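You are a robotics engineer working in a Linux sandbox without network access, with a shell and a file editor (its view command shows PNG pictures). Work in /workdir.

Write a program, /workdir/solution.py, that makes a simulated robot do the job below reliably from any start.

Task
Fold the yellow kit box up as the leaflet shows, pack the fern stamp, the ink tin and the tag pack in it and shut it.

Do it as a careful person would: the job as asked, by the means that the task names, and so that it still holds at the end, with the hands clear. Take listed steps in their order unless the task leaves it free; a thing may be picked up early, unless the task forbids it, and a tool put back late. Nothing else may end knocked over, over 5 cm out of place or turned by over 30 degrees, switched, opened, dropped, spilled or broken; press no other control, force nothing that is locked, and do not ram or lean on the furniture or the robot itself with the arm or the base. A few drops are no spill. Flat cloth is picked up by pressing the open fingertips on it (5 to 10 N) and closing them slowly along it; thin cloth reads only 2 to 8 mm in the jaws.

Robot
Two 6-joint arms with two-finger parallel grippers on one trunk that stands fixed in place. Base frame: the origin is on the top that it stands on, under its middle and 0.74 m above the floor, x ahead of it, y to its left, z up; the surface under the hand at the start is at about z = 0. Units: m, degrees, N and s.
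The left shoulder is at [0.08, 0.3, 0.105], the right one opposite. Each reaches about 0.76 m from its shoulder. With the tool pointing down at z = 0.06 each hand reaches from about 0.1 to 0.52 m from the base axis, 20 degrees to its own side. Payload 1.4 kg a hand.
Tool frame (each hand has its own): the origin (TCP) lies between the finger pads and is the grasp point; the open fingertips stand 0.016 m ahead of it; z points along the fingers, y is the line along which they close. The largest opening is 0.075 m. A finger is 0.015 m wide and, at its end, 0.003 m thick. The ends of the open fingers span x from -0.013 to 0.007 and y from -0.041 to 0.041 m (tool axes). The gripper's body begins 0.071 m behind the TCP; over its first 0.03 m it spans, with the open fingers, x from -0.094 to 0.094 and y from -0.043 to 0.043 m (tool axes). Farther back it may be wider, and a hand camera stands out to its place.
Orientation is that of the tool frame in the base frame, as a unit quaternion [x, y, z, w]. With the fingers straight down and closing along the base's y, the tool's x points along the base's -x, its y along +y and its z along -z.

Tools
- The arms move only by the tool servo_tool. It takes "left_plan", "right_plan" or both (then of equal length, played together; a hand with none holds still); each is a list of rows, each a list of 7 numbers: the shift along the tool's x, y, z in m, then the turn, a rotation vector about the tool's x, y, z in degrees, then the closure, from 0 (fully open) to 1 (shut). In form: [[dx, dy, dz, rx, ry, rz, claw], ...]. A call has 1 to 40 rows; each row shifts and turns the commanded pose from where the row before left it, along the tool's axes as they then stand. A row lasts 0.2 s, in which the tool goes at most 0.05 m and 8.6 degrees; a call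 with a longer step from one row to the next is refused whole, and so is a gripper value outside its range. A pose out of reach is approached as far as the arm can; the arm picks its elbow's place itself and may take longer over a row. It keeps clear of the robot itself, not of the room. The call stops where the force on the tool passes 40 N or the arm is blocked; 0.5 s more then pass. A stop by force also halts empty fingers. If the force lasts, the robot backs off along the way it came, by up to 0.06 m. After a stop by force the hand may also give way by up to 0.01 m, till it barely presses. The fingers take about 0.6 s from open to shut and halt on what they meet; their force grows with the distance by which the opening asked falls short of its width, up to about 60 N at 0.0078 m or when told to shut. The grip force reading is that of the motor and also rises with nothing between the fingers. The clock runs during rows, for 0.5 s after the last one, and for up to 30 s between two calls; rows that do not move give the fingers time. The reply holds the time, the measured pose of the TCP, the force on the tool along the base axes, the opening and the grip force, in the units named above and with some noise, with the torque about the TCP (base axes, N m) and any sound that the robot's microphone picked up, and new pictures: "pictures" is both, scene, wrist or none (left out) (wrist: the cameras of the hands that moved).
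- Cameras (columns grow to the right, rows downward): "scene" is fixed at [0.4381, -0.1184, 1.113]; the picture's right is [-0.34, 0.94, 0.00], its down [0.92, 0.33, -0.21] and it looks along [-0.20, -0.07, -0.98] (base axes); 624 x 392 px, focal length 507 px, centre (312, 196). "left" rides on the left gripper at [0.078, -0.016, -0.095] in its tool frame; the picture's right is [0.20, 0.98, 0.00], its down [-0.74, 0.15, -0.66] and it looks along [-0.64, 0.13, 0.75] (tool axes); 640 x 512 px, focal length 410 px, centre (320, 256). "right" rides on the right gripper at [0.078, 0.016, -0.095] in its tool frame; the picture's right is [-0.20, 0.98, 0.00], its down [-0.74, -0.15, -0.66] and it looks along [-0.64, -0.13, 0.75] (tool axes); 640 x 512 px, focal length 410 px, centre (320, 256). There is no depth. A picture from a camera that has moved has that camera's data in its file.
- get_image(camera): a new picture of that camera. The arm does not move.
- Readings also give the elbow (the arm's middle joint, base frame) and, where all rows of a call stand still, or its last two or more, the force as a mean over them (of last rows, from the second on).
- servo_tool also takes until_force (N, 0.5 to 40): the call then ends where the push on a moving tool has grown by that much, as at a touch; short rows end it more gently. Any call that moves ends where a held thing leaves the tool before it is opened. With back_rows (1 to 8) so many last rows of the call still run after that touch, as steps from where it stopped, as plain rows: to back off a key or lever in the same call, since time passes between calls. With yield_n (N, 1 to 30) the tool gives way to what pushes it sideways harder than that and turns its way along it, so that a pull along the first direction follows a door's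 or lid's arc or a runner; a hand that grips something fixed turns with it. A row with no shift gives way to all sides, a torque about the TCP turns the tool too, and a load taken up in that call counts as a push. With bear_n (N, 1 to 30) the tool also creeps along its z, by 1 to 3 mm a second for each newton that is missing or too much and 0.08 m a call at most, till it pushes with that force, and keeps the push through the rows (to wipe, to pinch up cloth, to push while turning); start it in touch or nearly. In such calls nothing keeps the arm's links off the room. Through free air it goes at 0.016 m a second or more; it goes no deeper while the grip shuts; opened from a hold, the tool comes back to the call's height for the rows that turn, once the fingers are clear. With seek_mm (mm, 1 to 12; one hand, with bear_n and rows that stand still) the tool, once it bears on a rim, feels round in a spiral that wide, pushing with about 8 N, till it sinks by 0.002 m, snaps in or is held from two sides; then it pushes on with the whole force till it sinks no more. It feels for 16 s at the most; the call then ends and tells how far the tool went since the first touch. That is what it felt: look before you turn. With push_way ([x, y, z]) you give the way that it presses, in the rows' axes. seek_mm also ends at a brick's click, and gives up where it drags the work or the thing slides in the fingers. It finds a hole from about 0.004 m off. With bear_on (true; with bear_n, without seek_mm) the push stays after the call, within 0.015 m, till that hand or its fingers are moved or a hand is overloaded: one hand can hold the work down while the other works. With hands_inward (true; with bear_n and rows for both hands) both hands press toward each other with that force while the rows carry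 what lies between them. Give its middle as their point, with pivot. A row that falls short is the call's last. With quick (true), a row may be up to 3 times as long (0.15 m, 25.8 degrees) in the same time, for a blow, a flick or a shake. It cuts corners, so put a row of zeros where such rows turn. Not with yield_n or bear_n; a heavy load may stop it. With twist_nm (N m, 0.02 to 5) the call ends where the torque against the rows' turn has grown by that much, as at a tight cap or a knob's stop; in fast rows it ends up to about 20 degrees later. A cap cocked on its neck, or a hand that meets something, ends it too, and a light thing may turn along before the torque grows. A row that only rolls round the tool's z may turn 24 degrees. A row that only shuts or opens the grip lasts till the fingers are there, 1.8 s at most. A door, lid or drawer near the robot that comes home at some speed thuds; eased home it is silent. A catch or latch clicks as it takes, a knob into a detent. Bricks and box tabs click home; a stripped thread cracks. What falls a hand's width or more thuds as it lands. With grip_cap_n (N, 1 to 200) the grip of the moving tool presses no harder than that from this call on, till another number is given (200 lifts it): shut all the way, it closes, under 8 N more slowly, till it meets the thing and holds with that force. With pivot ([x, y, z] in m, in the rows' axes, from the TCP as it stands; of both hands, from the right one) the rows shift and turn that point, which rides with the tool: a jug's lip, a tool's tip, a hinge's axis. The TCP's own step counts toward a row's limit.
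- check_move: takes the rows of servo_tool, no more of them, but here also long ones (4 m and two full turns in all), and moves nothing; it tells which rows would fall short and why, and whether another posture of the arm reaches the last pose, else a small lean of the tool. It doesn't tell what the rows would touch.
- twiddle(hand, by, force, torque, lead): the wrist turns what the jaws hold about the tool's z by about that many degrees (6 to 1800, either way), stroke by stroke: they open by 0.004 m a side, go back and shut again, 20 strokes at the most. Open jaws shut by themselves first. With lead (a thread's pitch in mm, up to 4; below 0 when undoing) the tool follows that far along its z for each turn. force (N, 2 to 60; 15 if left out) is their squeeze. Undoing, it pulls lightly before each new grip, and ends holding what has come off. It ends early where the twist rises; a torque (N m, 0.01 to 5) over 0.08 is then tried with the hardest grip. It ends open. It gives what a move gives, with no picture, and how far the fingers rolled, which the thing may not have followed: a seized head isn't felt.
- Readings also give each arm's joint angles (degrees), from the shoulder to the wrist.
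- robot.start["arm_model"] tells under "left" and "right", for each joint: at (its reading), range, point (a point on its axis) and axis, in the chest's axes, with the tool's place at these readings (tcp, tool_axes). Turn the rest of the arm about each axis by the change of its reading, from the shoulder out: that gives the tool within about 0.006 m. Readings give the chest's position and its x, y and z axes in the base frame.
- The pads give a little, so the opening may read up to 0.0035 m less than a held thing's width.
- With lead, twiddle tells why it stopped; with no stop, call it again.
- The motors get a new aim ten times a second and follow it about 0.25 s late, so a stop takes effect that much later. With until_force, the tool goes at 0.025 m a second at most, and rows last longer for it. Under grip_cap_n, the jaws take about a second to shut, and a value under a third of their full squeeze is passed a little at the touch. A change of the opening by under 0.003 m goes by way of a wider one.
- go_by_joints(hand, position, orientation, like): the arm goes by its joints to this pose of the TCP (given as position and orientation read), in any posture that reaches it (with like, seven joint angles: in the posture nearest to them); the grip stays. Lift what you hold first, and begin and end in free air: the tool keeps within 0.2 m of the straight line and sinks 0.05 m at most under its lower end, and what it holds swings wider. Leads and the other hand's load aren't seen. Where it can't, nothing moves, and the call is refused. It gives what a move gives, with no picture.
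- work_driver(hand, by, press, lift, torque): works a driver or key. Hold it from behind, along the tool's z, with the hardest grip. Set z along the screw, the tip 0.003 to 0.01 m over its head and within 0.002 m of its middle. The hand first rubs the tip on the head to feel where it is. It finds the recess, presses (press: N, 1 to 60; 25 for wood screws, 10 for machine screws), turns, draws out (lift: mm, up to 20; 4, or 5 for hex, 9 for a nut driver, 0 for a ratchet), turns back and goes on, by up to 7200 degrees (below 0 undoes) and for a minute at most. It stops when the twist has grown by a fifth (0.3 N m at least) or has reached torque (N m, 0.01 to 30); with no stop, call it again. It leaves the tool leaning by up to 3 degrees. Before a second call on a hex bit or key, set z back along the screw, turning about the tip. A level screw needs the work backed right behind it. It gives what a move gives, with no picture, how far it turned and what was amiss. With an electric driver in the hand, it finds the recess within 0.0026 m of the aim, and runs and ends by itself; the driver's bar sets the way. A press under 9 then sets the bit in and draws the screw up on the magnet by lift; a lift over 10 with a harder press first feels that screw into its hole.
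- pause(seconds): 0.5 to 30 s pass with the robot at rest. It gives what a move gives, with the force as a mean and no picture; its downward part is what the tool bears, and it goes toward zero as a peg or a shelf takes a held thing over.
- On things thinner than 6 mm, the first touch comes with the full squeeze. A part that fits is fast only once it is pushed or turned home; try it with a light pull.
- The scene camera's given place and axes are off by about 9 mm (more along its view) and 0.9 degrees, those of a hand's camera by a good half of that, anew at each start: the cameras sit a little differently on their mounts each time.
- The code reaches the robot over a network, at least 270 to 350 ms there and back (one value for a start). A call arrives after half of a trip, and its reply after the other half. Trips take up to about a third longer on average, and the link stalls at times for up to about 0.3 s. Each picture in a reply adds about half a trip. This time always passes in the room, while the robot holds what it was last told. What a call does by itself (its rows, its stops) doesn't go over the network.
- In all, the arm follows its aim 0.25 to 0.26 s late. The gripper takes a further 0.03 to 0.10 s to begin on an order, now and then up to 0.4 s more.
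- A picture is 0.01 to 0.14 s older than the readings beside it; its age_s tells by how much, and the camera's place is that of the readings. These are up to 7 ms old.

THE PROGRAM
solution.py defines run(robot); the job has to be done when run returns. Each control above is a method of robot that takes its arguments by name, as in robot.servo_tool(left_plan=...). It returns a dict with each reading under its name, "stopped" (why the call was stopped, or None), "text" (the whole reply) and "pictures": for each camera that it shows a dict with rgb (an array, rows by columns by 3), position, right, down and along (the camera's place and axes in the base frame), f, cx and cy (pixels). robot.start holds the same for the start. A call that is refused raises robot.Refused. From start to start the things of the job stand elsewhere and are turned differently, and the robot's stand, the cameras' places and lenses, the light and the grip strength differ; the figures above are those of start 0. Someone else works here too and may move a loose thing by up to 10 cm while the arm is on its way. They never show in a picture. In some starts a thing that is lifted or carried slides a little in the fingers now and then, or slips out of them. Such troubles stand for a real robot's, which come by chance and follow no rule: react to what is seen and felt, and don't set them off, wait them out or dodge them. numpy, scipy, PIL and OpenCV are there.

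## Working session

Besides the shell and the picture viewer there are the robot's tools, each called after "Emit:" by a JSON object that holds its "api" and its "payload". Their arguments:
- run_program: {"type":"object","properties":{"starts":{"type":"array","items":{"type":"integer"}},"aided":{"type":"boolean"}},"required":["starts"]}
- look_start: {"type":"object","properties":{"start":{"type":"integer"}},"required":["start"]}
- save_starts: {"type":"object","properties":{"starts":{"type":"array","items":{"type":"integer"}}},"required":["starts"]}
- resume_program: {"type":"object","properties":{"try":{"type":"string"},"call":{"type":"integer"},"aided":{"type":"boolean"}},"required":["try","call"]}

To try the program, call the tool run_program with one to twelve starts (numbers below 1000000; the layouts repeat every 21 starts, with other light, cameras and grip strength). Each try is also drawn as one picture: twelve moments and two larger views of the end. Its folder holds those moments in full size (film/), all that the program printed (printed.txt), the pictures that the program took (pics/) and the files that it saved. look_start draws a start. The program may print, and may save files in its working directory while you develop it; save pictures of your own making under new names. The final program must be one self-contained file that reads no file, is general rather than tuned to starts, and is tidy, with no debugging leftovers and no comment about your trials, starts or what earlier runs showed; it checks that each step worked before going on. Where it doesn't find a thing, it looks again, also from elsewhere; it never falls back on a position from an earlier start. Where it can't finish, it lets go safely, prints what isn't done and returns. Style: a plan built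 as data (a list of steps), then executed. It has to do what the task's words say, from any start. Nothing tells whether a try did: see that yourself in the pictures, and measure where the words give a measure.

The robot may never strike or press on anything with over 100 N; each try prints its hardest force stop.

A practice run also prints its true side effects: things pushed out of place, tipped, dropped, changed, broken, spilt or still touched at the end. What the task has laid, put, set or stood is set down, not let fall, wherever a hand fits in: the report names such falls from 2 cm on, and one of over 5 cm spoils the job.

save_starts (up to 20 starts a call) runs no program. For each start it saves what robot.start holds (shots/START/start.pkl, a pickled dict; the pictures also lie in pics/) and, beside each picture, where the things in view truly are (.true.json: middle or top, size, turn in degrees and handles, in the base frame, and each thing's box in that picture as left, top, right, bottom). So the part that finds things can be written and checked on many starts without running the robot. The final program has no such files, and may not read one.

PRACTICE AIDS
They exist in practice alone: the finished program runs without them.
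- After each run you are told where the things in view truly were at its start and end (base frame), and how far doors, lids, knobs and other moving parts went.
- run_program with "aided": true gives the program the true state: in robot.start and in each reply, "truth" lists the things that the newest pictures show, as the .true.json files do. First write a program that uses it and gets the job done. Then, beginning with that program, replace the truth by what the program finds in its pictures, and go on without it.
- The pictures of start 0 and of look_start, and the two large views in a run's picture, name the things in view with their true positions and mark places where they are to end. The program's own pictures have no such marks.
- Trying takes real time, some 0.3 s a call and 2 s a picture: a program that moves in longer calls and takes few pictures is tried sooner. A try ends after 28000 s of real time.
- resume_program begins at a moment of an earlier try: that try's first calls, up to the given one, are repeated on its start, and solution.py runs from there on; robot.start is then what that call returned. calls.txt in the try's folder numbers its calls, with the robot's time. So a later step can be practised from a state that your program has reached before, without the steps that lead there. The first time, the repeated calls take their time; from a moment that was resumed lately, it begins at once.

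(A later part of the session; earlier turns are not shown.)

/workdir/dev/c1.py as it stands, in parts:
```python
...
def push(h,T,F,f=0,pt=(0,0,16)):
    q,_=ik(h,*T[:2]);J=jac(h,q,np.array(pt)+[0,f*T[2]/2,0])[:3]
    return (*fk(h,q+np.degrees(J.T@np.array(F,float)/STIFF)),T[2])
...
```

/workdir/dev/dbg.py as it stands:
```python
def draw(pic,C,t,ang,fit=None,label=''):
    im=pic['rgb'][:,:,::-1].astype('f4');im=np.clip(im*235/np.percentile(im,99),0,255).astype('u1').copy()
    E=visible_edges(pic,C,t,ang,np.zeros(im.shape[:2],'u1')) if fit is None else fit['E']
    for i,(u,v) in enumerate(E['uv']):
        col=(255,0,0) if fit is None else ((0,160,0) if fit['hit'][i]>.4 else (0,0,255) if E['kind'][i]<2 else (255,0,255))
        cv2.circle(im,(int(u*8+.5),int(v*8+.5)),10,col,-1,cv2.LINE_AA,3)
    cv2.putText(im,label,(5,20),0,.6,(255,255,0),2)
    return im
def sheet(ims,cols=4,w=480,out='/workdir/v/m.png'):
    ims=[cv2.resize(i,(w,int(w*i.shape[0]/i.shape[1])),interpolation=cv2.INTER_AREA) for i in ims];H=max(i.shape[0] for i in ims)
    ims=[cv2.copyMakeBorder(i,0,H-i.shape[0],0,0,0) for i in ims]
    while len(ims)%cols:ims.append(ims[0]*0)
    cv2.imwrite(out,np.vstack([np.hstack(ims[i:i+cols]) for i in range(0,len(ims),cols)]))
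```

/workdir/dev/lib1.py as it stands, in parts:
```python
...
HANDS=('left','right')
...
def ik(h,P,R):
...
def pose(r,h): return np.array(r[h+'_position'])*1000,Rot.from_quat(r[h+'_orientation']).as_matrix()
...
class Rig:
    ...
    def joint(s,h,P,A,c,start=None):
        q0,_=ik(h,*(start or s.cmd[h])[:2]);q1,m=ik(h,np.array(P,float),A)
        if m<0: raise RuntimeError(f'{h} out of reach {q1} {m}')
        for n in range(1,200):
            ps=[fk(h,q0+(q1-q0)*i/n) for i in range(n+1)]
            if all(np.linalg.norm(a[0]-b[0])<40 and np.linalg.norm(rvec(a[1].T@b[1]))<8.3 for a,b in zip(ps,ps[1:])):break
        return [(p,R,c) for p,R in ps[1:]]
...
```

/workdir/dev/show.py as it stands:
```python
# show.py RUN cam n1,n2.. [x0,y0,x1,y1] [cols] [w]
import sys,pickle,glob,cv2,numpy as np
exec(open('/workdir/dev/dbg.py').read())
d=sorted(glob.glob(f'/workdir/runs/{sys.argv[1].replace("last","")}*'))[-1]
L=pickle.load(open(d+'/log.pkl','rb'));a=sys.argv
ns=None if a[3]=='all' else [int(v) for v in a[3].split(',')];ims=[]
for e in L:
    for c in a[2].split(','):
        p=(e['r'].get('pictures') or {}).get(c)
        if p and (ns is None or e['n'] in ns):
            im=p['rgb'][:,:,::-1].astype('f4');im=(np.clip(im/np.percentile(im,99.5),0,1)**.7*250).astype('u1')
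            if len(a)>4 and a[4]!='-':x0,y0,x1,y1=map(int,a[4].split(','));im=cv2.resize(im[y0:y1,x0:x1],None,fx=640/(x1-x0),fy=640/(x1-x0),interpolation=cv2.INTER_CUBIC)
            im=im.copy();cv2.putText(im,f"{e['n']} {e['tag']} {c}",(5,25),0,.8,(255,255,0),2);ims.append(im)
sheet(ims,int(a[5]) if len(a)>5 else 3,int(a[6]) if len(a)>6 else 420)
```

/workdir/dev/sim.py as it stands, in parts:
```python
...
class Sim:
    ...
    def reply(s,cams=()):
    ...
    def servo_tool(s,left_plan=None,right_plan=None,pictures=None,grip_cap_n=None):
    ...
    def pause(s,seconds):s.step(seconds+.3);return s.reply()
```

View /workdir/start0/pics/000_scene.png

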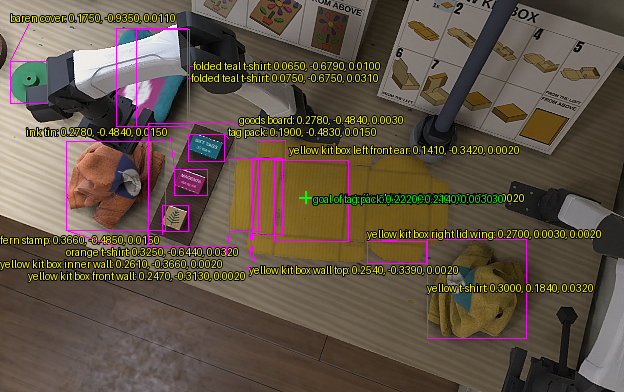

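```bash
cd /workdir; for r in 019 020 021 023; do echo == $r; sed -n '/^def main/,$p' runs/${r}_*/solution.py | grep -v RESUME | cut -c1-200; cut -c1-170 runs/${r}_*/out.txt | tail -16; done; cat dev/cal.py
```

```text
== 019
def main(g):
    T=W(g);h='right'
    def P(a,z=3,F=20,y=66,w=75,shut=False):
        p,R,_=push(h,T(h,[0,y,z],[0,sin(a),-cos(a)],-X,w,-1),[0,0,-F],1 if a>0 else 0)
        return p,R,0 if shut else w
    g.go('over',right=P(-2,30,0))
    g.mv('press',right=P(-2),v=8)
    g.mv('close',right=[P(0,y=69,w=65,shut=1)],v=8,grip_cap_n=12)
    g.mv('close',right=[P(0,y=69,w=65,shut=1)],v=8)
    for a,w,y in((15,58,72),(30,54,72),(40,50,72),(20,45,74),(0,30,78),(0,3,85)):
        g.mv(f'rock{a}',right=P(a,F=16 if w>40 else 8,y=y,w=w,shut=1),v=8,pictures='wrist')
    g.mv('open',right=P(0,F=8,y=78,w=40),v=8,pictures='wrist')
    g.mv('shut',right=[P(0,F=8,y=85,w=0)]*2,v=8,grip_cap_n=30)
    g.mv('wait',right=[P(0,F=8,y=85+.01*(i%2),w=0) for i in range(40)])
    g.mv('open',right=P(0,F=8,y=78,w=40),v=8)
    for a in (15,30):
        g.mv('shut',right=[P(0,F=8,y=85,w=0)]*2,v=8)
        g.mv(f'bend{a}',right=P(a,F=6,y=85,w=0),v=8,pictures='wrist')
        g.mv('open',right=P(a-10,F=6,y=78,w=40),v=8)
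    g.mv('up',right=P(10,70,0,w=40,y=60),v=8,pictures='wrist')
    g.mv('wait',right=[P(10,70,0,w=40,y=60)]*40)
#26 rock40 t=72 | r 343,-146,2 e10,-6,19 r-2,-3,1 F0.3,-1.1,6.2 w0 g12   ::
#27 rock20 t=73 | r 344,-148,2 e4,2,18 r0,-3,1 F-3.0,2.6,13.3 w0 g12   ::
#28 rock0 t=75 | r 345,-148,2 e-3,4,12 r1,0,0 F-2.0,1.7,5.7 w0 g12   ::
#29 rock0 t=76 | r 344,-147,2 e1,1,12 r1,0,0 F1.1,0.3,5.6 w0 g11   ::
#30 open t=77 | r 344,-149,3 e-7,7,13 r2,1,0 F-2.9,2.0,5.1 w40 g0   :: box=295,-106,2,y-40,t0 RS=8.6
#31 shut t=79 | r 346,-149,3 e3,-2,12 r1,-1,0 F1.7,0.8,7.8 w16 g3   ::
#32 wait t=88 | r 345,-148,3 e3,-1,12 r1,-1,0 F-1.0,-0.6,6.9 w0 g2   ::
#33 open t=89 | r 349,-152,3 e-3,4,12 r1,-1,0 F-2.5,1.0,6.7 w40 g0   :: box=297,-109,2,y-40,t0 RS=7.2
#34 shut t=90 | r 347,-149,3 e5,-2,12 r0,-1,0 F1.3,-0.2,8.7 w15 g0   :: box=295,-107,2,y-40,t0
#35 bend15 t=92 | r 345,-148,3 e5,-2,10 r-1,-1,0 F0.4,1.5,4.5 w0 g42   :: box=297,-109,2,y-39,t0
#36 open t=93 | r 356,-158,5 e4,-1,9 r0,-1,0 F-0.9,0.1,4.5 w40 g0   :: box=293,-105,2,y-40,t0
#37 shut t=95 | r 347,-149,2 e4,-2,11 r0,-1,0 F-0.4,-0.2,6.6 w1 g2   :: box=296,-108,2,y-39,t0
#38 bend30 t=96 | r 346,-148,3 e8,-4,13 r-1,-2,1 F-0.8,-0.8,4.0 w0 g0   ::
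#39 open t=98 | r 359,-160,10 e10,-6,11 r-2,-3,0 F0.9,-0.5,6.5 w40 g0   :: box=295,-108,2,y-39,t0
#40 up t=101 | r 339,-147,67 e-2,-2,-7 r-1,1,0 F-0.1,0.4,-1.0 w40 g0   :: box=294,-107,2,y-40,t0
#41 wait t=110 | r 339,-147,67 e-1,-2,-6 r-1,0,0 F-0.9,1.1,-1.1 w40 g0   ::
== 020
def main(g):
    h='right'
    for cap,F,top in((7,16,40),(13,22,40),(20,30,40),(13,22,50)):
        T=W(g)
        def P(a,z=3,F=F,y=66,w=75,shut=False):
            p,R,_=push(h,T(h,[0,y,z],[0,sin(a),-cos(a)],-X,w,-1),[0,0,-F],1 if a>0 else 0)
            return p,R,0 if shut else w
        y=86.8+48*cos(g.ang['RS'])-68
        g.go('over',right=P(-2,50,0,y))
        g.mv('press',right=P(-2,y=y),v=8)
        g.mv('close',right=[P(0,y=y+3,w=65,shut=1)],v=8,grip_cap_n=cap)
        g.mv('close',right=[P(0,y=y+3,w=65,shut=1)],v=8)
        o=f'>> cap {cap} from {g.ang["RS"]}:'
        for a in range(3,top,3):
            w=g.r['right_width']*1000
            r=g.mv(f'rock{a}',right=P(a,F=F*(1-a/150),y=y+3,w=w,shut=1),v=8,w=1.5)
            p,R=pose(r,h);w1=r['right_width']*1000
            o+=f" [{-R[2,1]*w1:.1f} {48*sin(g.ang['RS']):.1f} {g.ang['RS']} w{w1:.1f} g{r['right_grip_force']:.0f} F{r['right_contact_force'][2]:.0f}]"
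            if w1<w-4:break
        g.mv('open',right=P(a,F=0,y=y,z=6),v=30,w=8)
        g.mv('up',right=P(0,60,0,y),v=20)
        print(o,'->',g.ang['RS'])
#50 rock12 t=109 | r 345,-150,7 e9,0,40 r1,-3,1 F2.0,0.0,23.3 w59 g14   :: RS=31.1
#51 rock15 t=111 | r 350,-154,8 e17,-8,39 r-2,-5,1 F2.5,-2.7,18.0 w46 g9   :: RS=33.0
#52 open t=112 | r 349,-157,14 e1,-4,-1 r-1,0,0 F0.4,1.0,-0.7 w75 g0   :: box=272,-76,2,y-45,t0 RS=13.1
#53 up t=114 | r 349,-153,59 e0,0,-2 r-1,0,0 F-0.3,0.1,0.2 w75 g0   ::
>> cap 20 from 11.4: [2.2 14.6 17.7 w64.8 g16 F24] [5.2 17.7 21.7 w64.3 g16 F23] [8.7 21.4 26.5 w62.4 g15 F22] [11.7 24.8 31.1 w59.4 g14 F23] [13.0 26.1 33.0 w46.2 g9 F18
#54 over t=115 | r 347,-148,54 e2,1,5 r0,-1,0 F0.2,0.4,1.0 w75 g0   ::
#55 press t=118 | r 343,-149,0 e2,0,32 r1,-1,0 F1.1,0.2,20.2 w75 g0   ::
#56 close t=120 | r 340,-147,1 e3,0,31 r2,-1,0 F2.6,0.6,18.3 w66 g14   :: RS=13.2
#57 close t=120 | r 340,-147,1 e3,0,31 r2,-1,0 F3.0,-0.5,18.2 w66 g14   ::
#58 rock3 t=122 | r 340,-147,3 e-4,4,30 r2,1,0 F-0.3,0.1,19.6 w66 g11   :: RS=18.5
#59 rock6 t=123 | r 340,-147,4 e-1,3,29 r2,0,0 F-0.3,0.3,18.9 w65 g9   :: RS=22.6
#60 rock9 t=125 | r 341,-147,6 e2,1,29 r1,-1,1 F0.1,0.0,14.4 w62 g9   :: RS=27.0
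#61 rock12 t=128 | r 344,-148,7 e9,-3,28 r-1,-3,1 F0.0,-2.7,14.0 w44 g14   :: box=270,-72,2,y-46,t0 RS=28.6
#62 open t=130 | r 344,-153,12 e0,-4,-1 r-1,0,0 F0.8,-0.3,-0.4 w75 g0   :: box=267,-69,2,y-46,t0 RS=13.5
#63 up t=131 | r 342,-151,56 e-2,-2,-4 r-1,1,0 F-1.3,0.1,-0.3 w75 g0   ::
>> cap 13 from 13.2: [2.0 15.2 18.5 w65.9 g11 F20] [5.2 18.4 22.6 w65.3 g9 F19] [8.2 21.8 27.0 w61.8 g9 F14] [9.8 23.0 28.6 w44.3 g14 F14] -> 13.5
== 021
def main(g):
    h='right'
    T=W(g)
    def P(a,z=3,F=22,y=66,w=75,shut=False):
        p,R,_=push(h,T(h,[0,y,z],[0,sin(a),-cos(a)],-X,w,-1),[0,0,-F],1 if a>0 else 0)
        return p,R,0 if shut else w
    y=66
    g.go('over',right=P(-2,50,0,y))
    g.mv('press',right=P(0,y=y),v=8)
    g.mv('close',right=[P(0,y=y,w=68,shut=1)],v=8,grip_cap_n=5)
    wd=lambda:g.r['right_width']*1000
    for a in (10,20,30,40,45,35,25,15,5,0,10,20,30,20,10,0):
        g.mv(f'rock{a}',right=P(a,F=22-a/9,y=y,w=wd(),shut=1),v=8,w=3)
    g.mv('open',right=P(0,F=0,y=y,z=12),v=30,pictures='wrist')
    for a in (0,15,30,45):
        T=W(g);b=max(-20,g.ang['RS']-90)
        g.mv('to',right=P(b,F=0,y=70,z=14,w=40),v=8)
        g.mv('shut',right=[P(b,F=0,y=85,z=8,w=0)],v=8,grip_cap_n=40)
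        g.mv('shut',right=[P(b,F=3,y=85,w=0)],v=8)
        g.mv(f'bend{a}',right=P(a,F=4,y=85,w=0),v=8,w=4,pictures='wrist')
        g.mv('open',right=P(a-20,F=0,y=70,z=14,w=40),v=30,w=4)
    g.mv('up',right=P(10,70,0,w=40,y=60),v=8,pictures='wrist')
    g.mv('wait',right=[P(10,70,0,w=40,y=60)]*40)
#90 shut t=174 | r 286,-94,22 e1,5,14 r2,1,-1 F0.2,1.2,9.1 w9 g26   :: box=210,-17,2,y-51,t0 RS=47.6
#91 shut t=176 | r 280,-87,27 e-7,13,29 r5,3,-2 F1.3,0.1,14.3 w2 g33   :: RS=64.8
#92 bend15 t=178 | r 272,-75,29 e-12,20,33 r7,2,-1 F-4.5,3.8,20.3 w2 g34   :: RS=97.1
#93 open t=180 | r 291,-103,13 e2,0,1 r0,0,0 F0.2,0.0,0.6 w40 g0   :: box=210,-24,2,y-50,t0 RS=47.8
#94 to t=182 | r 269,-91,12 e2,1,5 r0,0,0 F-0.7,0.9,1.0 w40 g0   ::
#95 shut t=183 | r 263,-86,14 e-2,3,6 r1,1,-1 F1.9,-0.6,5.1 w3 g11   :: box=205,-19,2,y-50,t0 RS=69.0
#96 shut t=184 | r 263,-86,13 e-3,5,15 r1,1,-1 F1.3,-0.4,7.2 w2 g34   :: RS=69.1
#97 bend30 t=187 | r 259,-80,12 e-4,4,17 r1,0,0 F-1.7,1.3,8.3 w2 g34   :: box=206,-19,2,y-50,t0 RS=117.3
#98 open t=189 | r 268,-93,16 e0,0,-2 r-1,0,0 F0.9,1.3,-0.1 w40 g0   :: box=203,-15,2,y-51,t0 RS=58.9
#99 to t=191 | r 262,-83,11 e3,1,4 r0,-1,0 F0.4,-0.5,0.3 w40 g0   ::
#100 shut t=193 | r 258,-80,11 e2,1,3 r1,0,0 F-1.0,0.2,0.7 w2 g55   :: box=200,-14,2,y-51,t0 RS=70.5
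#101 shut t=194 | r 258,-79,10 e0,4,12 r1,0,0 F1.1,-0.8,6.1 w2 g34   :: RS=70.4
#102 bend45 t=198 | r 254,-76,8 e0,-1,17 r-1,0,1 F-3.2,-0.7,6.5 w2 g34   :: box=202,-15,2,y-51,t0 RS=133.7
#103 open t=200 | r 259,-85,21 e0,-1,-2 r-1,0,0 F0.3,1.4,-0.6 w40 g0   :: box=198,-11,2,y-52,t0 RS=69.3
#104 up t=202 | r 253,-80,71 e0,-3,-3 r-1,0,0 F-0.2,-0.6,-0.2 w40 g0   :: RS=68.2
#105 wait t=211 | r 253,-79,72 e0,-2,-2 r-1,0,0 F-0.1,-0.2,-0.7 w40 g0   ::
== 023
def main(g):
    h='right'
    T=W(g)
    def P(a,r=36,off=5):
        return T(h,[0,86.8+r*cos(a)+off*sin(a),1.6+r*sin(a)-off*cos(a)],[0,-.35,-1],-X)
    def cyc(top,t):
        g.mv('in',right=[P(a) for a in np.linspace(70,top,6)],v=12)
        if t:wait(g,t)
        g.mv('back',right=[P(a) for a in np.linspace(top,50,6)],v=12)
    cyc(165,0);cyc(165,0);cyc(165,20);cyc(190,5);cyc(190,20);cyc(215,5)
#122 in t=279 | r 237,-60,24 e5,-8,9 r-1,-1,0 F4.6,-3.2,4.5 w0 g42   :: RBE=-1.9 RFE=-1.9 RS=136.7
#123 back t=282 | r 271,-100,28 e1,0,2 r-1,-1,0 F-0.9,0.7,0.7 w0 g42   :: RBE=0 RFE=0 RS=79.9
#124 in t=284 | r 238,-62,22 e7,-9,7 r-1,0,0 F2.2,-2.8,5.3 w0 g43   :: RBE=-1.9 RFE=-1.9 RS=136.5
#125 back t=288 | r 270,-101,29 e1,-1,3 r-1,-1,0 F-0.8,0.4,-0.2 w0 g43   :: RBE=0 RFE=0 RS=79.9
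#126 in t=290 | r 236,-61,24 e4,-8,8 r-1,0,0 F3.2,-3.1,6.8 w0 g42   :: RBE=-2.8 RFE=-2.7 RS=137.6
#127 pause20 t=310   :: box=197,-11,2,y-51,t0 RBE=-6.9 RFE=-6.7 RS=139.4
#128 back t=314 | r 272,-101,28 e2,-1,2 r-1,-1,0 F0.0,-0.2,-0.7 w0 g43   :: RBE=0 RFE=0 RS=82.2
#129 in t=317 | r 236,-60,22 e6,-10,21 r-1,0,-1 F3.4,-5.1,14.8 w0 g42   :: RBE=-5.6 RFE=-5.5 RS=140.0
#130 pause5 t=323   :: RBE=-19.6 RFE=-19.3 RS=145.0
#131 back t=326 | r 271,-101,29 e1,-2,4 r-1,-1,0 F-0.8,0.5,-0.6 w0 g43   :: RBE=-6.6 RFE=-6.3 RS=85.9
#132 in t=329 | r 235,-60,20 e6,-10,20 r-1,-1,-1 F3.7,-3.4,15.1 w0 g42   :: RBE=-11.2 RFE=-10.9 RS=142.2
#133 pause20 t=350   :: RBE=-27.1 RFE=-26.6 RS=147.4
#134 back t=353 | r 271,-101,27 e1,-1,2 r-1,-1,0 F-0.8,0.3,1.0 w0 g41   :: RBE=-12.5 RFE=-12.2 RS=87.9
#135 in t=356 | r 236,-58,18 e4,-5,33 r0,0,-1 F3.3,-4.6,20.8 w0 g42   :: RBE=-20.0 RFE=-19.9 RS=146.0
#136 pause5 t=362   :: RBE=-39.5 RFE=-39.0 RS=151.4
#137 back t=365 | r 271,-101,28 e1,-1,2 r-1,-1,0 F0.4,0.4,0.7 w0 g42   :: RBE=-18.9 RFE=-18.6 RS=89.9
from lib0 import *
import collections
for f in('model','vision','dbg'):exec(open(f+'.py').read())
np.set_printoptions(precision=1)
ims=[];res=collections.defaultdict(list);data={}
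for run in('009_start6','009_start10'):
  L=pickle.load(open(f'../runs/{run}/log.pkl','rb'));mount={}
  for e in L:
    r=e['r']
    for h,pic in r['pictures'].items():
        if h not in mount:
            fs=[fit_mount(a['r']['pictures'][h],h,75) for a in L if h in a['r']['pictures']];x=np.median([f['x'] for f in fs],0);mount[h]=(MOUNT[h][0]@turn(x[3:]).T,MOUNT[h][1]+x[:3]);print(h,x,np.std([f['x'] for f in fs],0))
        o,B=boxpose(r);q=np.array(r[h+'_joint angles'])[[0,1,3,4,5,6]];p,R=pose(r,h);R=fk(h,q)[1];p=B.T@(p-o)*1000;R=B.T@R
        Cm,tm=mount[h];mask=hand_mask(pic,hand_parts(h,75)[:13],Cm,tm)
        t0=time.time();f=fit_box(pic,Cm@R.T,p+R@tm,p,{},mask)
        print(e['n'],B@f['x'][:3],np.linalg.solve(jac(h,q,np.zeros(3)),np.r_[np.degrees(B@f['x'][:3]/1000),B@f['x'][3:]]),f['sd'].max().round(1),round(f['share'],2))
        data.setdefault((run,h),[]).append((q,B@f['x'][:3],B@f['x'][3:],f['share'],f['sd']))
        ims.append(draw(pic,f['C'],f['t'],{},f,str(e['n'])))
        if f['share']>.6:
            E=visible_edges(pic,f['C'],f['t'],{},mask);rr,pos=responses(pic,E,6);k=rr.argmax(1)
            for i in range(len(k)):
                if rr[i,k[i]]>.4 and E['scale'][i]>1.3:res[(NAMES[E['own'][i]][-2:],abs(E['mid'][i][0]).round(),E['mid'][i][1].round())].append(pos[i,k[i]]/E['scale'][i])
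print([(k[0],float(k[1]),float(k[2]),len(v),round(float(np.median(v)),1)) for k,v in sorted(res.items()) if abs(np.median(v))>.35 and len(v)>15])
pickle.dump(data,open('cal.pkl','wb'));sheet(ims[::7],4)
```

```bash
cd /workdir; for r in 012 013 016 017 018 022; do echo == $r; sed -n '/^def main/,$p' runs/${r}_*/solution.py | grep -v RESUME | cut -c1-180|head -14; grep -E 'S=' runs/${r}_*/out.txt | sed 's/|.*::/::/' | cut -c1-100 | tail -8; done
```

```text
== 012
def main(g):
    T=W(g);h='right'
    g.go('away',left=([300,200,200],frame([.3,0,-1],-X),75))
    for amax in(20,40):
        def P(a,w,z=0,F=12,y=70):
            c=np.array([0,86.8,0])+Rx(a)@[0,y-86.8,0];c[2]=z
            return push(h,T(h,c,[0,sin(a-2),-cos(a-2)],-X,w,-1),[0,0,-F],1 if a else 0)
        g.go('over',right=P(0,75,30,0))
        g.mv('press',right=P(0,75,3),v=8,pictures='wrist')
        g.mv('close',right=[P(0,75-d,3,y=70+d/2) for d in(4,8,12,16)],v=8,pictures='wrist')
        g.mv('rock',right=[P(a,59-a*.4,3,y=78+a*.4) for a in(4,8,12,16,20)],v=8,pictures='wrist')
        if amax>20:g.mv('rock',right=[P(a,49,3,y=86) for a in(25,30,35,40)],v=8,pictures='wrist')
        g.mv('open',right=P(amax,75,3,y=86),v=8,pictures='wrist')
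        g.mv('up',right=P(amax,75,40,0,y=86),v=8)
#5 rock t=38 :: RS=1
== 013
def main(g):
    T=W(g);h='right'
    g.go('away',left=([300,200,200],frame([.3,0,-1],-X),75))
    for F0,a0 in((15,-3),(30,-3)):
        def P(a,w,z=0,F=F0,y=60):
            c=np.array([0,y,z])
            return push(h,T(h,c,[0,sin(a+a0),-cos(a+a0)],-X,w,-1),[0,0,-F],1 if a else 0)
        g.go('over',right=P(0,75,30,0))
        g.mv('press',right=P(0,75,3),v=8,pictures='wrist')
        g.mv('close',right=[P(0,75-d,3,y=60+d/2) for d in(4,8,12)],v=8,pictures='wrist')
        g.mv('rock',right=[P(a,63-a*.6,3,y=66+a*.6) for a in(3,6,9)],v=8,pictures='wrist')
        g.mv('rock',right=[P(a,63-a*.6,3,y=66+a*.6) for a in(14,20)],v=8,pictures='wrist')
        g.mv('rock',right=[P(a,47,3,y=86) for a in(25,30,35,40)],v=8,pictures='wrist')
        g.mv('open',right=P(40,75,3,y=86),v=8,pictures='wrist')
#12 close t=52 :: box=282,-86,2,y-44,t0 RS=1
#13 rock t=54 :: box=281,-85,2,y-44,t0 RS=11
#14 rock t=56 :: box=280,-82,2,y-44,t0 RS=0
== 016
def main(g):
    T=BX(g)
    L=lambda z,F:push('left',T([55,65,z],[.25,-.55,-1],-X),F)
    g.mv('up',left=T([-50,55,40],[.3,-.4,-1],-X))
    g.go('over',left=L(40,[0,0,0]))
    g.mv('hold',left=[L(0,[0,0,0]),L(3,[0,0,-10])],v=10)
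    R=lambda x,z:T([x,-60,z],[-.1,.35,-1],-Y,75,-1)
    g.go('over',right=R(148,40))
    g.mv('in',right=[R(148,-7),R(122,-7)],v=10,pictures='wrist')
    g.mv('lift',right=[R(120,6)],v=10)
    g.mv('lift',right=[R(110,16)],v=10,pictures='wrist')
    g.mv('off',right=[R(150,12)],v=20)
    g.mv('again',right=[R(148,-7),R(122,-7),R(120,6),R(110,16),R(98,24)],v=10,pictures='wrist')
    g.mv('off',right=[R(150,20)],v=20)
== 017
def main(g):
    T=BX(g)
    R=lambda x,z,F=(0,0,0):push('right',T([x,-60,z],[.08,.35,-1],-X),F)
    A=lambda a,n=6,t=2:R(86.8+48*cos(a)+6,-15+48*sin(a),Ry(-a)@[-n*max(0,cos(a)),0,t])
    g.go('over',right=R(152,40))
    for top in(15,30,45,60,90,120):
        g.mv('in',right=[R(152,-17),A(0,t=0)],v=10)
        g.mv(f'lift{top}',right=[A(a) for a in np.arange(0,top+1,7.5)],v=10,pictures='wrist')
        g.mv('off',right=[R(152,max(10,-15+48*sin(top)))],v=20)
    g.mv('wait',right=[R(152,35)]*40)
#13 lift30 t=36 :: box=324,-191,5,y-4,t3 BW=2.6 LBE=2.4 RBE=2.1 RS=6.3
#14 off t=37 :: box=324,-191,2,y-4,t0 BW=0 LBE=0 RBE=0 RS=0
#16 lift45 t=42 :: box=323,-191,7,y-5,t4 BW=3.8 LBE=3.6 RBE=3.2 RS=6.0
#17 off t=44 :: box=323,-191,2,y-5,t0 BW=0 LBE=0 RBE=0 RS=0
#21 in t=54 :: RS=1.6
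#22 lift90 t=57 :: box=320,-190,2,y-6,t0 RS=0
#24 in t=62 :: RS=1.6
#25 lift120 t=66 :: box=319,-189,2,y-7,t0 RS=0
== 018
def main(g):
    T=W(g);h='right'
    g.go('away',left=([300,200,200],frame([.3,0,-1],-X),75))
    for cap in(14,):
        def P(a,z=3,F=24,y=64,w=75,shut=False):
            p,R,_=push(h,T(h,[0,y,z],[0,sin(a-4),-cos(a-4)],-X,w,-1),[0,0,-F],1 if a else 0)
            return p,R,0 if shut else w
        g.go('over',right=P(0,30,0))
        g.mv('press',right=P(0),v=8)
        g.mv('close',right=[P(0,y=69,w=65,shut=1)]*5,v=8,pictures='wrist',grip_cap_n=cap)
        for a in(8,12,16,22,30,40,50,60):
            g.mv(f'rock{a}',right=P(a,F=24-a*.15,y=69,w=65-a*.1,shut=1),v=8,pictures='wrist')
            if g.r['right_width']<.03:break
        g.mv('open',right=P(a,F=10,y=69),v=8,pictures='wrist')
#12 rock8 t=43 :: RS=9.4
#13 rock12 t=45 :: RS=14.4
#14 rock16 t=46 :: RS=19.6
#15 rock22 t=48 :: box=285,-88,2,y-44,t0 RS=7.3
== 022
def main(g):
    h='right'
    T=W(g)
    L=lambda z,F:push('left',T('left',[0,115,z],[0,-.3,-1],Y,75),[0,0,-F])
    def P(a,r=36,off=5):
        return T(h,[0,86.8+r*cos(a)+off*sin(a),1.6+r*sin(a)-off*cos(a)],[0,-.35,-1],-X)
    g.mv('up',right=T(h,[0,90,80],[0,0,-1],-X,40))
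    g.go('over',left=L(40,0),right=T(h,[0,130,80],[0,-.35,-1],-X))
    g.mv('hold',left=L(3,20),right=P(40),v=10)
    for a in(70,90,110,130):g.mv(f'a{a}',right=P(a),v=4)
    g.robot.pause(seconds=30);g.n+=1
    g.mv('back',right=[P(a) for a in(110,90,70,50)],v=8)
    g.mv('in',right=[P(a) for a in(70,90,110,130)],v=8)
    for a in(145,160,175,190):g.mv(f'a{a}',right=P(a),v=4)
#114 back t=257 :: box=198,-11,2,y-51,t0 RS=68.2
#115 in t=259 :: RS=110.4
#116 a145 t=260 :: RS=122.9
#117 a160 t=262 :: RS=135.1
#118 a175 t=263 :: RBE=-3.6 RFE=-3.6 RS=138.0
#119 a190 t=265 :: RBE=-8.3 RFE=-8.2 RS=140.9
#120 back t=268 :: RBE=0 RFE=0 RS=80.0
#121 wait t=277 :: RS=79.9
```

```bash
cd /workdir; python3 dev/show.py 021 right 102,104 - 2 640
```

```text
(no output)
```

View /workdir/v/m.png

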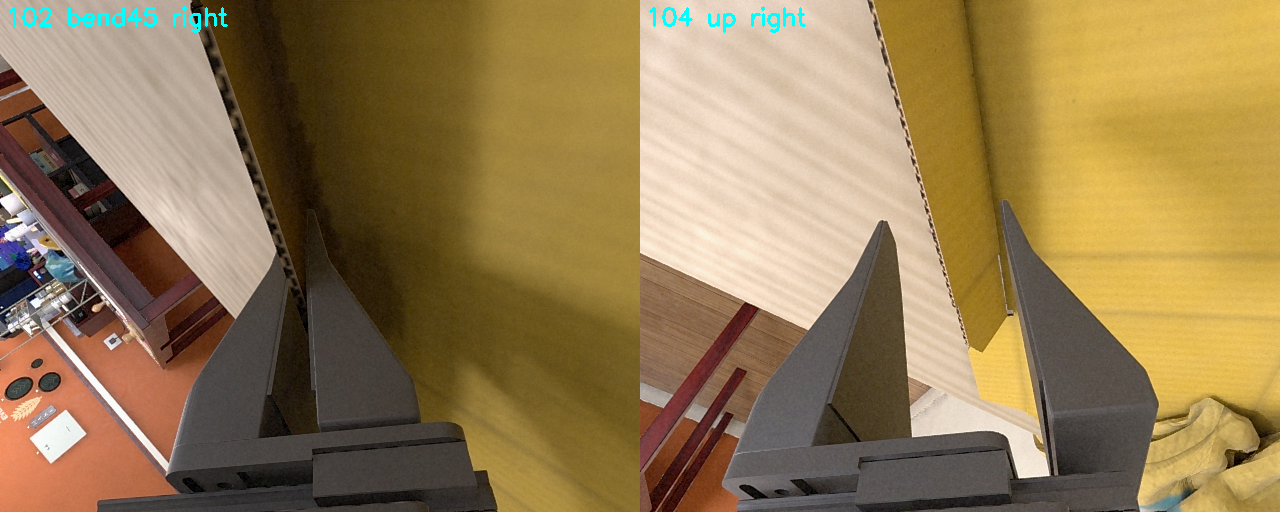

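```bash
cd /workdir/dev; cat > t.py <<'E'
exec(open('lib1.py').read())
import glob
np.set_printoptions(precision=2)
for run in sorted(glob.glob('../runs/0*')):
  try:L=pickle.load(open(run+'/log.pkl','rb'))
  except Exception as e: continue
  for h in HANDS:
    rows=[];prev=None
    for e in L:
        try:c=e['cmd'][h]
        except Exception:continue
        r=e['r']
        if h+'_joint angles' not in r:continue
        p=np.array(c[0]);p=p*1000 if np.abs(p).max()<2 else p
        q=np.array(r[h+'_joint angles'])[[0,1,3,4,5,6]];qc=ik(h,p,c[1])[0];qp=ik(h,*pose(r,h))[0]
        if prev is not None and p[2]>35 and np.abs(qc-prev).max()>3 and np.linalg.norm(r[h+'_contact_force'])<4:rows.append((qc-qp,np.sign(qc-prev)*(np.abs(qc-prev)>1.5),q,q-qp))
        prev=qc
    if len(rows)>5:
        E,S,Q,D=map(np.array,zip(*rows));o=[]
        for j in range(6):
            m=S[:,j]!=0;A=np.c_[np.ones(m.sum()),S[m,j]];x=np.linalg.lstsq(A,E[m,j],rcond=None)[0];o.append((*x,(A@x-E[m,j]).std()))
        o=np.array(o);print(run[8:],h[0],len(rows),'bias',o[:,0],'fric',o[:,1],'res',o[:,2])
print(D.mean(0),D.std(0))
E
python3 t.py 2>/dev/null
```

```text
008_start6 r 11 bias [ 0.01 -0.   -0.36  0.3  -0.12  0.06] fric [0.09 0.55 0.2  0.12 0.39 0.3 ] res [0.11 0.23 0.28 0.15 0.02 0.16]
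009_start10 l 16 bias [-0.02 -0.2   0.42 -0.25 -0.03  0.03] fric [0.19 0.51 0.17 0.3  0.28 0.37] res [0.15 0.62 0.99 0.53 0.14 0.18]
009_start10 r 16 bias [ 0.02 -0.01 -0.12  0.1  -0.01  0.04] fric [0.15 0.44 0.44 0.22 0.27 0.36] res [0.32 0.29 0.36 0.3  0.16 0.37]
009_start6 l 15 bias [ 0.14 -0.03  0.11 -0.18  0.06  0.11] fric [0.18 0.6  0.5  0.13 0.32 0.32] res [0.23 0.33 0.54 0.25 0.12 0.23]
009_start6 r 16 bias [-0.04  0.08 -0.3   0.23 -0.05 -0.14] fric [0.22 0.45 0.56 0.21 0.4  0.24] res [0.13 0.31 0.4  0.33 0.14 0.24]
011_start6 l 12 bias [-0.02 -0.14 -0.27  0.17  0.29 -0.02] fric [ 0.23  0.46  0.39  0.15 -0.02  0.25] res [0.26 0.36 0.23 0.25 0.13 0.24]
011_start6 r 8 bias [-0.05  0.12 -0.51  0.32 -0.66  0.04] fric [ 0.12  0.43  0.15  0.02 -0.21  0.15] res [0.14 0.08 0.41 0.26 0.1  0.12]
014_start20 r 6 bias [-0.25 -0.07  0.6  -0.49 -0.23  0.09] fric [-0.12  0.58 -0.08 -0.24  0.23  0.37] res [0.   0.58 1.09 0.79 0.   0.17]
016_start20 r 8 bias [-0.12  0.08 -0.08 -0.02 -0.18 -0.27] fric [-0.12  0.74  0.55  0.23  0.18  0.27] res [0.   0.32 0.65 0.41 0.   0.  ]
017_start20 r 6 bias [ 0.   -0.09  0.02 -0.18  0.    0.  ] fric [0.   0.77 0.56 0.18 0.   0.  ] res [ nan 0.22 0.34 0.18  nan  nan]
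023_start6 r 6 bias [-0.09  0.22  0.12 -0.15  0.   -0.11] fric [ 0.09 -0.22 -0.12 -0.15  0.    0.11] res [0.09 0.   0.09 0.2   nan 0.12]
[ 0.01  0.   -0.   -0.03 -0.   -0.01] [0.05 0.04 0.06 0.07 0.04 0.06]
```

```bash
mkdir -p /workdir/src; cd /workdir/src; cat > a_head.py <<'E'
"""Fold the kit box, pack the three goods into it and shut it.

Lengths are in mm, angles in degrees and forces in N.  The box frame lies in the
middle of the box's base, with x toward its right side, y toward the lid and z up.
"""
from typing import NamedTuple

import cv2
import numpy as np
from scipy.spatial.transform import Rotation

X, Y, Z = np.eye(3)
ZERO = np.zeros(3)
HANDS = ("left", "right")
SIDE = {"left": 1, "right": -1}
OTHER = {"left": "right", "right": "left"}


class Failure(Exception):
    """A step cannot be carried out."""


# ---------------------------------------------------------------- geometry

def sin(angle):
    return np.sin(np.radians(angle))


def cos(angle):
    return np.cos(np.radians(angle))


def atan2(y, x):
    return np.degrees(np.arctan2(y, x))


def wrap(angle, period=360):
    return (angle + period / 2) % period - period / 2


def vec(*values):
    return np.array(values, float)


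def unit(v):
    return np.asarray(v, float) / np.linalg.norm(v)


def rot_x(angle):
    c, s = cos(angle), sin(angle)
    return np.array([[1, 0, 0], [0, c, -s], [0, s, c]])


def rot_y(angle):
    c, s = cos(angle), sin(angle)
    return np.array([[c, 0, s], [0, 1, 0], [-s, 0, c]])


def rot_z(angle):
    c, s = cos(angle), sin(angle)
    return np.array([[c, -s, 0], [s, c, 0], [0, 0, 1]])


def turn(rotvec):
    return Rotation.from_rotvec(np.radians(rotvec)).as_matrix()


def rotvec_of(matrix):
    return np.degrees(Rotation.from_matrix(matrix).as_rotvec())


def frame(z, x):
    """Axes with the given z and with x as near to the given one as can be."""
    z = unit(z)
    x = unit(np.asarray(x, float) - z * (z @ x))
    return np.column_stack([x, np.cross(z, x), z])


def orthonormal(matrix):
    u, _, v = np.linalg.svd(matrix)
    return u @ v


# ---------------------------------------------------------------- the arms

JOINT_RANGE = np.array([[-148, 173], [-88, 118], [2, 175], [-88, 88], [2, 178], [-118, 118]], float)
JOINT_STIFFNESS = vec(63, 85, 80, 11, 11, 10) * 1000    # N mm / rad
JOINT_FRICTION = vec(.17, .48, .38, .17, .26, .26)      # how far a joint trails its command
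UPPER_ARM, FOREARM, WRIST = vec(0, 0, 264), vec(245, 0, 60), vec(74, 0, 0)
WRIST_TO_TCP = vec(44, 0, 166.3)                        # tool axes
FINGERTIP = 16
OPEN = 75


def arm_base(hand):
    return vec(60, 300 * SIDE[hand], 105)


def arm_links(hand, q):
    """Shoulder, elbow, both wrist points and TCP, and the tool's axes."""
    side = SIDE[hand]
    axes = rot_z(-side * q[0])
    points = [arm_base(hand) + 20 * axes[:, 0]]
    for pitch, link in ((q[1], UPPER_ARM), (q[2] - 90, FOREARM), (q[3], WRIST)):
        axes = axes @ rot_y(pitch)
        points.append(points[-1] + axes @ link)
    axes = axes @ rot_z(side * (q[4] - 90)) @ rot_x(-side * q[5]) @ rot_y(90)
    return points + [points[-1] + axes @ WRIST_TO_TCP], axes


def forward(hand, q):
    points, axes = arm_links(hand, q)
    return points[-1], axes


def inverse(hand, tcp, axes):
    """Joint angles for a pose, and their margin to the limits (below 0: out of reach)."""
    side = SIDE[hand]
    wrist = tcp - axes @ WRIST_TO_TCP - arm_base(hand)
    azimuth = atan2(wrist[1], wrist[0])
    local = rot_z(-azimuth) @ axes @ rot_y(-90)
    pitch = atan2(-local[2, 0], local[0, 0])
    yaw = np.degrees(np.arcsin(np.clip(local[1, 0], -1, 1)))
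    rest = rot_z(-yaw) @ rot_y(-pitch) @ local
    out = np.hypot(*wrist[:2]) - 20 - WRIST[0] * cos(pitch)
    up = wrist[2] + WRIST[0] * sin(pitch)
    a, b = UPPER_ARM[2], np.linalg.norm(FOREARM)
    stretch = (out * out + up * up - a * a - b * b) / (2 * a * b)
    bend = np.degrees(np.arccos(np.clip(stretch, -1, 1)))
    shoulder = atan2(out, up) - atan2(b * sin(bend), a + b * cos(bend))
    elbow = bend + atan2(FOREARM[2], FOREARM[0])
    q = vec(-side * azimuth, shoulder, elbow, pitch - shoulder - elbow + 90,
            90 + side * yaw, -side * atan2(rest[2, 1], rest[1, 1]))
    return q, min((q - JOINT_RANGE[:, 0]).min(), (JOINT_RANGE[:, 1] - q).min(), (.97 - stretch) * 100)


def jacobian(hand, q, offset):
    """Shift of a point of the tool per radian of each joint."""
    def place(angles):
        tcp, axes = forward(hand, angles)
        return tcp + axes @ offset
    here = place(q)
    return np.column_stack([(place(q + .01 * d) - here) / np.radians(.01) for d in np.eye(6)])


def read_pose(reply, hand):
    return (np.array(reply[hand + "_position"]) * 1000,
            Rotation.from_quat(reply[hand + "_orientation"]).as_matrix())


def read_joints(reply, hand):
    return inverse(hand, *read_pose(reply, hand))[0]


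class Aim(NamedTuple):
    """Where a hand is meant to be and how hard it is meant to push."""
    point: np.ndarray           # a fingertip, or the middle between the two
    axes: np.ndarray
    opening: float = 0
    finger: float = 0           # the fingertip at point: 1 or -1 along the tool's y
    force: np.ndarray = ZERO
    squeeze: bool = False       # the jaws are told to shut, whatever their opening

    @property
    def offset(self):
        return vec(0, self.finger * self.opening / 2, FINGERTIP)

    @property
    def tcp(self):
        return self.point - self.axes @ self.offset

    def but(self, shift=ZERO, **changes):
        return self._replace(point=self.point + shift, **changes)

    def joints(self, hand):
        """The joint angles to ask for, so that the soft arm gives the force at the point."""
        q, margin = inverse(hand, self.tcp, self.axes)
        if margin < -4:
            raise Failure(f"the {hand} hand cannot reach {self.point.round()}")
        if self.force.any():
            q = q + np.degrees(jacobian(hand, q, self.offset).T @ self.force / JOINT_STIFFNESS)
        return q

    def toward(self, goal, share):
        start = self.tcp + self.axes @ self._replace(finger=goal.finger).offset
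        return goal._replace(
            point=start + (goal.point - start) * share,
            axes=self.axes @ turn(rotvec_of(self.axes.T @ goal.axes) * share),
            opening=self.opening + (goal.opening - self.opening) * share,
            force=self.force + (goal.force - self.force) * share)


class Arms:
    """Moves the hands, making up for joint offsets, sag and friction."""

    def __init__(self, robot):
        self.robot = robot
        self.reply = robot.start
        self.offsets = {hand: np.zeros(6) for hand in HANDS}    # true minus read angles
        self.sag = {hand: np.zeros(6) for hand in HANDS}
        self.heading = {hand: np.zeros(6) for hand in HANDS}
        self.jaws = {hand: OPEN for hand in HANDS}
        self.command, self.aim, self.joints = {}, {}, {}
        self.heard = ""
        for hand in HANDS:
            self.rest(hand)

    def true_joints(self, hand):
        return read_joints(self.reply, hand) + self.offsets[hand]

    def opening(self, hand):
        return self.reply[hand + "_width"] * 1000

    def force(self, hand):
        return np.array(self.reply[hand + "_contact_force"])

    def actual(self, hand):
        """Where the point that was last aimed has got to."""
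        tcp, axes = forward(hand, self.true_joints(hand))
        return tcp + axes @ self.aim[hand].offset

    def rest(self, hand):
        """Take the pose that the hand has as its aim."""
        self.command[hand] = read_pose(self.reply, hand)
        self.joints[hand] = self.true_joints(hand)
        tcp, axes = forward(hand, self.joints[hand])
        self.aim[hand] = Aim(tcp + FINGERTIP * axes[:, 2], axes, self.jaws[hand])

    def move(self, paths, step=25, **options):
        """Lead the hands along straight lines through their aims, in step with each other."""
        paths = {hand: [path] if isinstance(path, Aim) else path for hand, path in paths.items()}
        rows = {hand: [] for hand in paths}
        last = {hand: self.aim[hand] for hand in paths}
        for i in range(max(map(len, paths.values()))):
            goals = {hand: path[min(i, len(path) - 1)] for hand, path in paths.items()}
            count = max(self._row_count(hand, last[hand].joints(hand), goal.joints(hand), step)
                        for hand, goal in goals.items())
            for hand, goal in goals.items():
                for k in range(1, count + 1):
                    aim = last[hand].toward(goal, k / count)
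                    rows[hand].append((aim.joints(hand), 0 if aim.squeeze else aim.opening))
            last = goals
        self._play(rows, last, options)

    def swing(self, goals):
        """Take the hands through free air to their aims by turning the joints evenly."""
        ends = {hand: goal.joints(hand) for hand, goal in goals.items()}
        count = 1
        while True:
            ways = {hand: np.linspace(self.joints[hand], end, count + 1) for hand, end in ends.items()}
            if all(self._row_count(hand, a, b, 35) == 1
                   for hand, way in ways.items() for a, b in zip(way, way[1:])):
                break
            count += 1 + count // 6
        self._play({hand: [(q, 0 if goal.squeeze else goal.opening) for q in ways[hand][1:]]
                    for hand, goal in goals.items()}, goals, {})

    def settle(self, hands, within=1.5):
        """In free air, work off what the hands lack to their aims."""
        for _ in range(3):
            off = [h for h in hands if np.linalg.norm(self.actual(h) - self.aim[h].point) > within]
            if not off:
                return
            for hand in off:
                asked = inverse(hand, *self.command[hand])[0] - JOINT_FRICTION * self.heading[hand]
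                self.sag[hand] = np.clip(asked - read_joints(self.reply, hand), -2.5, 2.5)
            self.move({hand: self.aim[hand] for hand in off})

    def wait(self, seconds):
        self._receive(self.robot.pause(seconds=seconds))

    @staticmethod
    def _row_count(hand, start, end, step):
        (p, a), (q, b) = forward(hand, start), forward(hand, end)
        return int(max(np.linalg.norm(q - p) / step, np.linalg.norm(rotvec_of(a.T @ b)) / min(7, step / 2))) + 1

    def _row(self, hand, q, jaws):
        self.heading[hand] = np.clip(self.heading[hand] + (q - self.joints[hand]) / .25, -1, 1)
        self.joints[hand] = q
        q = q - self.offsets[hand] + self.sag[hand] + JOINT_FRICTION * self.heading[hand]
        goal, goal_axes = forward(hand, np.clip(q, JOINT_RANGE[:, 0] + .5, JOINT_RANGE[:, 1] - .5))
        tcp, axes = self.command[hand]
        shift, twist = axes.T @ (goal - tcp), rotvec_of(axes.T @ goal_axes)
        scale = 1 / max(1, np.linalg.norm(shift) / 49, np.linalg.norm(twist) / 8.5)
        self.command[hand] = tcp + axes @ shift * scale, axes @ turn(twist * scale)
        if abs(jaws - self.jaws[hand]) > 3.2 or jaws in (0, OPEN):   # smaller changes open the jaws first
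            self.jaws[hand] = jaws
        return [*(shift * scale / 1000).tolist(), *(twist * scale).tolist(),
                float(np.clip(1 - self.jaws[hand] / OPEN, 0, 1))]

    def _play(self, rows, goals, options):
        self.aim.update(goals)
        for first in range(0, max(map(len, rows.values())), 40):
            plans = {hand + "_plan": [self._row(hand, *row) for row in way[first:first + 40]]
                     for hand, way in rows.items()}
            self._receive(self.robot.servo_tool(**plans, **options))
            if self.reply["stopped"]:
                for hand in rows:
                    self.rest(hand)
                raise Failure(f"a move was stopped: {self.reply['stopped']}")

    def _receive(self, reply):
        self.reply = reply
        self.heard += reply["text"]

E
cd ../dev; cat > t.py <<'E'
import pickle
L=pickle.load(open('../runs/021_start6/log.pkl','rb'))
print(L[5]['r']['text']);print([k for k in L[5]['r']])
import glob
for r in sorted(glob.glob('../runs/*/log.pkl')):
    for e in pickle.load(open(r,'rb')):
        if e['r'].get('stopped'):print(r[8:18],e.get('tag'),e['r']['stopped'][:150])
E
python3 t.py; head -22 ../runs/021_start6/out.txt | sed 's/|.*F/F/'
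```

```text
t: 142.6
left_position: [0.3021, 0.1996, 0.1987]
left_orientation: [-0.001, 0.99, -0.002, 0.144]
left_contact_force: [0.6, 0.4, -0.4]
left_wrist_torque: [-0.01, -0.02, 0.01]
left_width: 0.0748
left_grip_force: 0.1
left_joint angles: [22.9, -5.2, 0.0, 91.9, 77.8, 96.3, 22.2]
left_elbow: [0.0559, 0.3018, 0.3681]
right_position: [0.3269, -0.1314, 0.0271]
right_orientation: [-0.354, 0.898, -0.241, 0.099]
right_contact_force: [1.2, -2.1, 13.9]
right_wrist_torque: [0.2, 0.21, -0.05]
right_width: 0.0443
right_grip_force: 4.9
right_joint angles: [47.1, 23.5, 0.0, 104.0, 54.4, 120.1, 4.5]
right_elbow: [0.145, -0.208, 0.3471]
right joints allow a turn about the tool's z of: [110.0, -130.0]
chest position: [-0.0001, 0.0001, 0.105]
chest axes: [[1.0, 0.0, 0.0002], [0.0, 1.0, -0.0001], [-0.0002, 0.0001, 1.0]]
['stopped', 'text', 't', 'left_position', 'left_orientation', 'left_contact_force', 'left_wrist_torque', 'left_width', 'left_grip_force', 'left_joint angles', 'left_elbow', 'right_position', 'right_orientation', 'right_contact_force', 'right_wrist_torque', 'right_width', 'right_grip_force', 'right_joint angles', 'right_elbow', "right joints allow a turn about the tool's z of", 'chest position', 'chest axes', 'truth', 'pictures']
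004_start6 leaflet stopped in row 24 (left hand): the arm was blocked; the commanded pose is now the measured one
004_start6 leaflet stopped in row 3 (left hand): the arm was blocked (upper arm on something outside); the commanded pose is now the measured one
015_start2 hold stopped in row 9 (left hand): the arm was blocked (hand on something outside); the commanded pose is now the measured one
:: box=267,-69,2,y-46,t0 RS=13.5
#64 over t=132 F0.2,0.8,0.6 w75 g0   ::
#65 press t=135 F0.8,-0.9,17.2 w75 g0   ::
#66 close t=137 F1.9,-0.5,16.5 w65 g10   :: box=268,-69,2,y-46,t0 RS=14.0
#67 rock10 t=139 F0.5,0.8,15.1 w55 g4   :: box=266,-67,2,y-46,t0 RS=24.6
#68 rock20 t=141 F1.9,-1.3,14.6 w51 g4   :: box=266,-66,2,y-46,t0 RS=35.0
#69 rock30 t=143 F1.2,-2.1,13.9 w44 g5   :: box=263,-61,2,y-47,t0 RS=36.7
#70 rock40 t=144 F1.9,-2.9,12.0 w44 g6   :: RS=47.0
#71 rock45 t=145 F3.5,-3.8,11.1 w44 g5   :: RS=52.1
#72 rock35 t=147 F1.6,0.2,14.8 w44 g6   :: box=262,-61,2,y-47,t0 RS=43.8
#73 rock25 t=148 F1.2,0.3,16.0 w44 g6   :: RS=34.2
#74 rock15 t=150 F0.8,-0.5,17.9 w44 g6   :: RS=24.3
#75 rock5 t=151 F2.1,0.3,18.5 w44 g5   :: RS=14.4
#76 rock0 t=152 F1.3,-1.2,17.2 w44 g5   :: box=262,-61,2,y-47,t1 RS=8.5
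#77 rock10 t=154 F1.6,-0.7,17.1 w44 g6   :: box=262,-61,2,y-47,t0 RS=17.7
#78 rock20 t=155 F2.0,-1.2,16.0 w44 g5   :: RS=27.2
#79 rock30 t=157 F2.2,-1.6,12.9 w44 g5   :: RS=37.0
#80 rock20 t=158 F1.8,-0.5,15.4 w44 g5   :: RS=28.6
#81 rock10 t=159 F0.7,0.1,18.3 w44 g5   :: RS=19.3
#82 rock0 t=161 F0.2,-2.1,16.9 w44 g5   :: box=262,-61,2,y-47,t1 RS=8.7
#83 open t=162 F-0.6,0.5,0.4 w75 g0   :: box=261,-60,2,y-47,t0 RS=17.5
#84 to t=164 F-0.5,-0.2,0.8 w57 g0   :: box=258,-57,2,y-48,t0 RS=18.2
```

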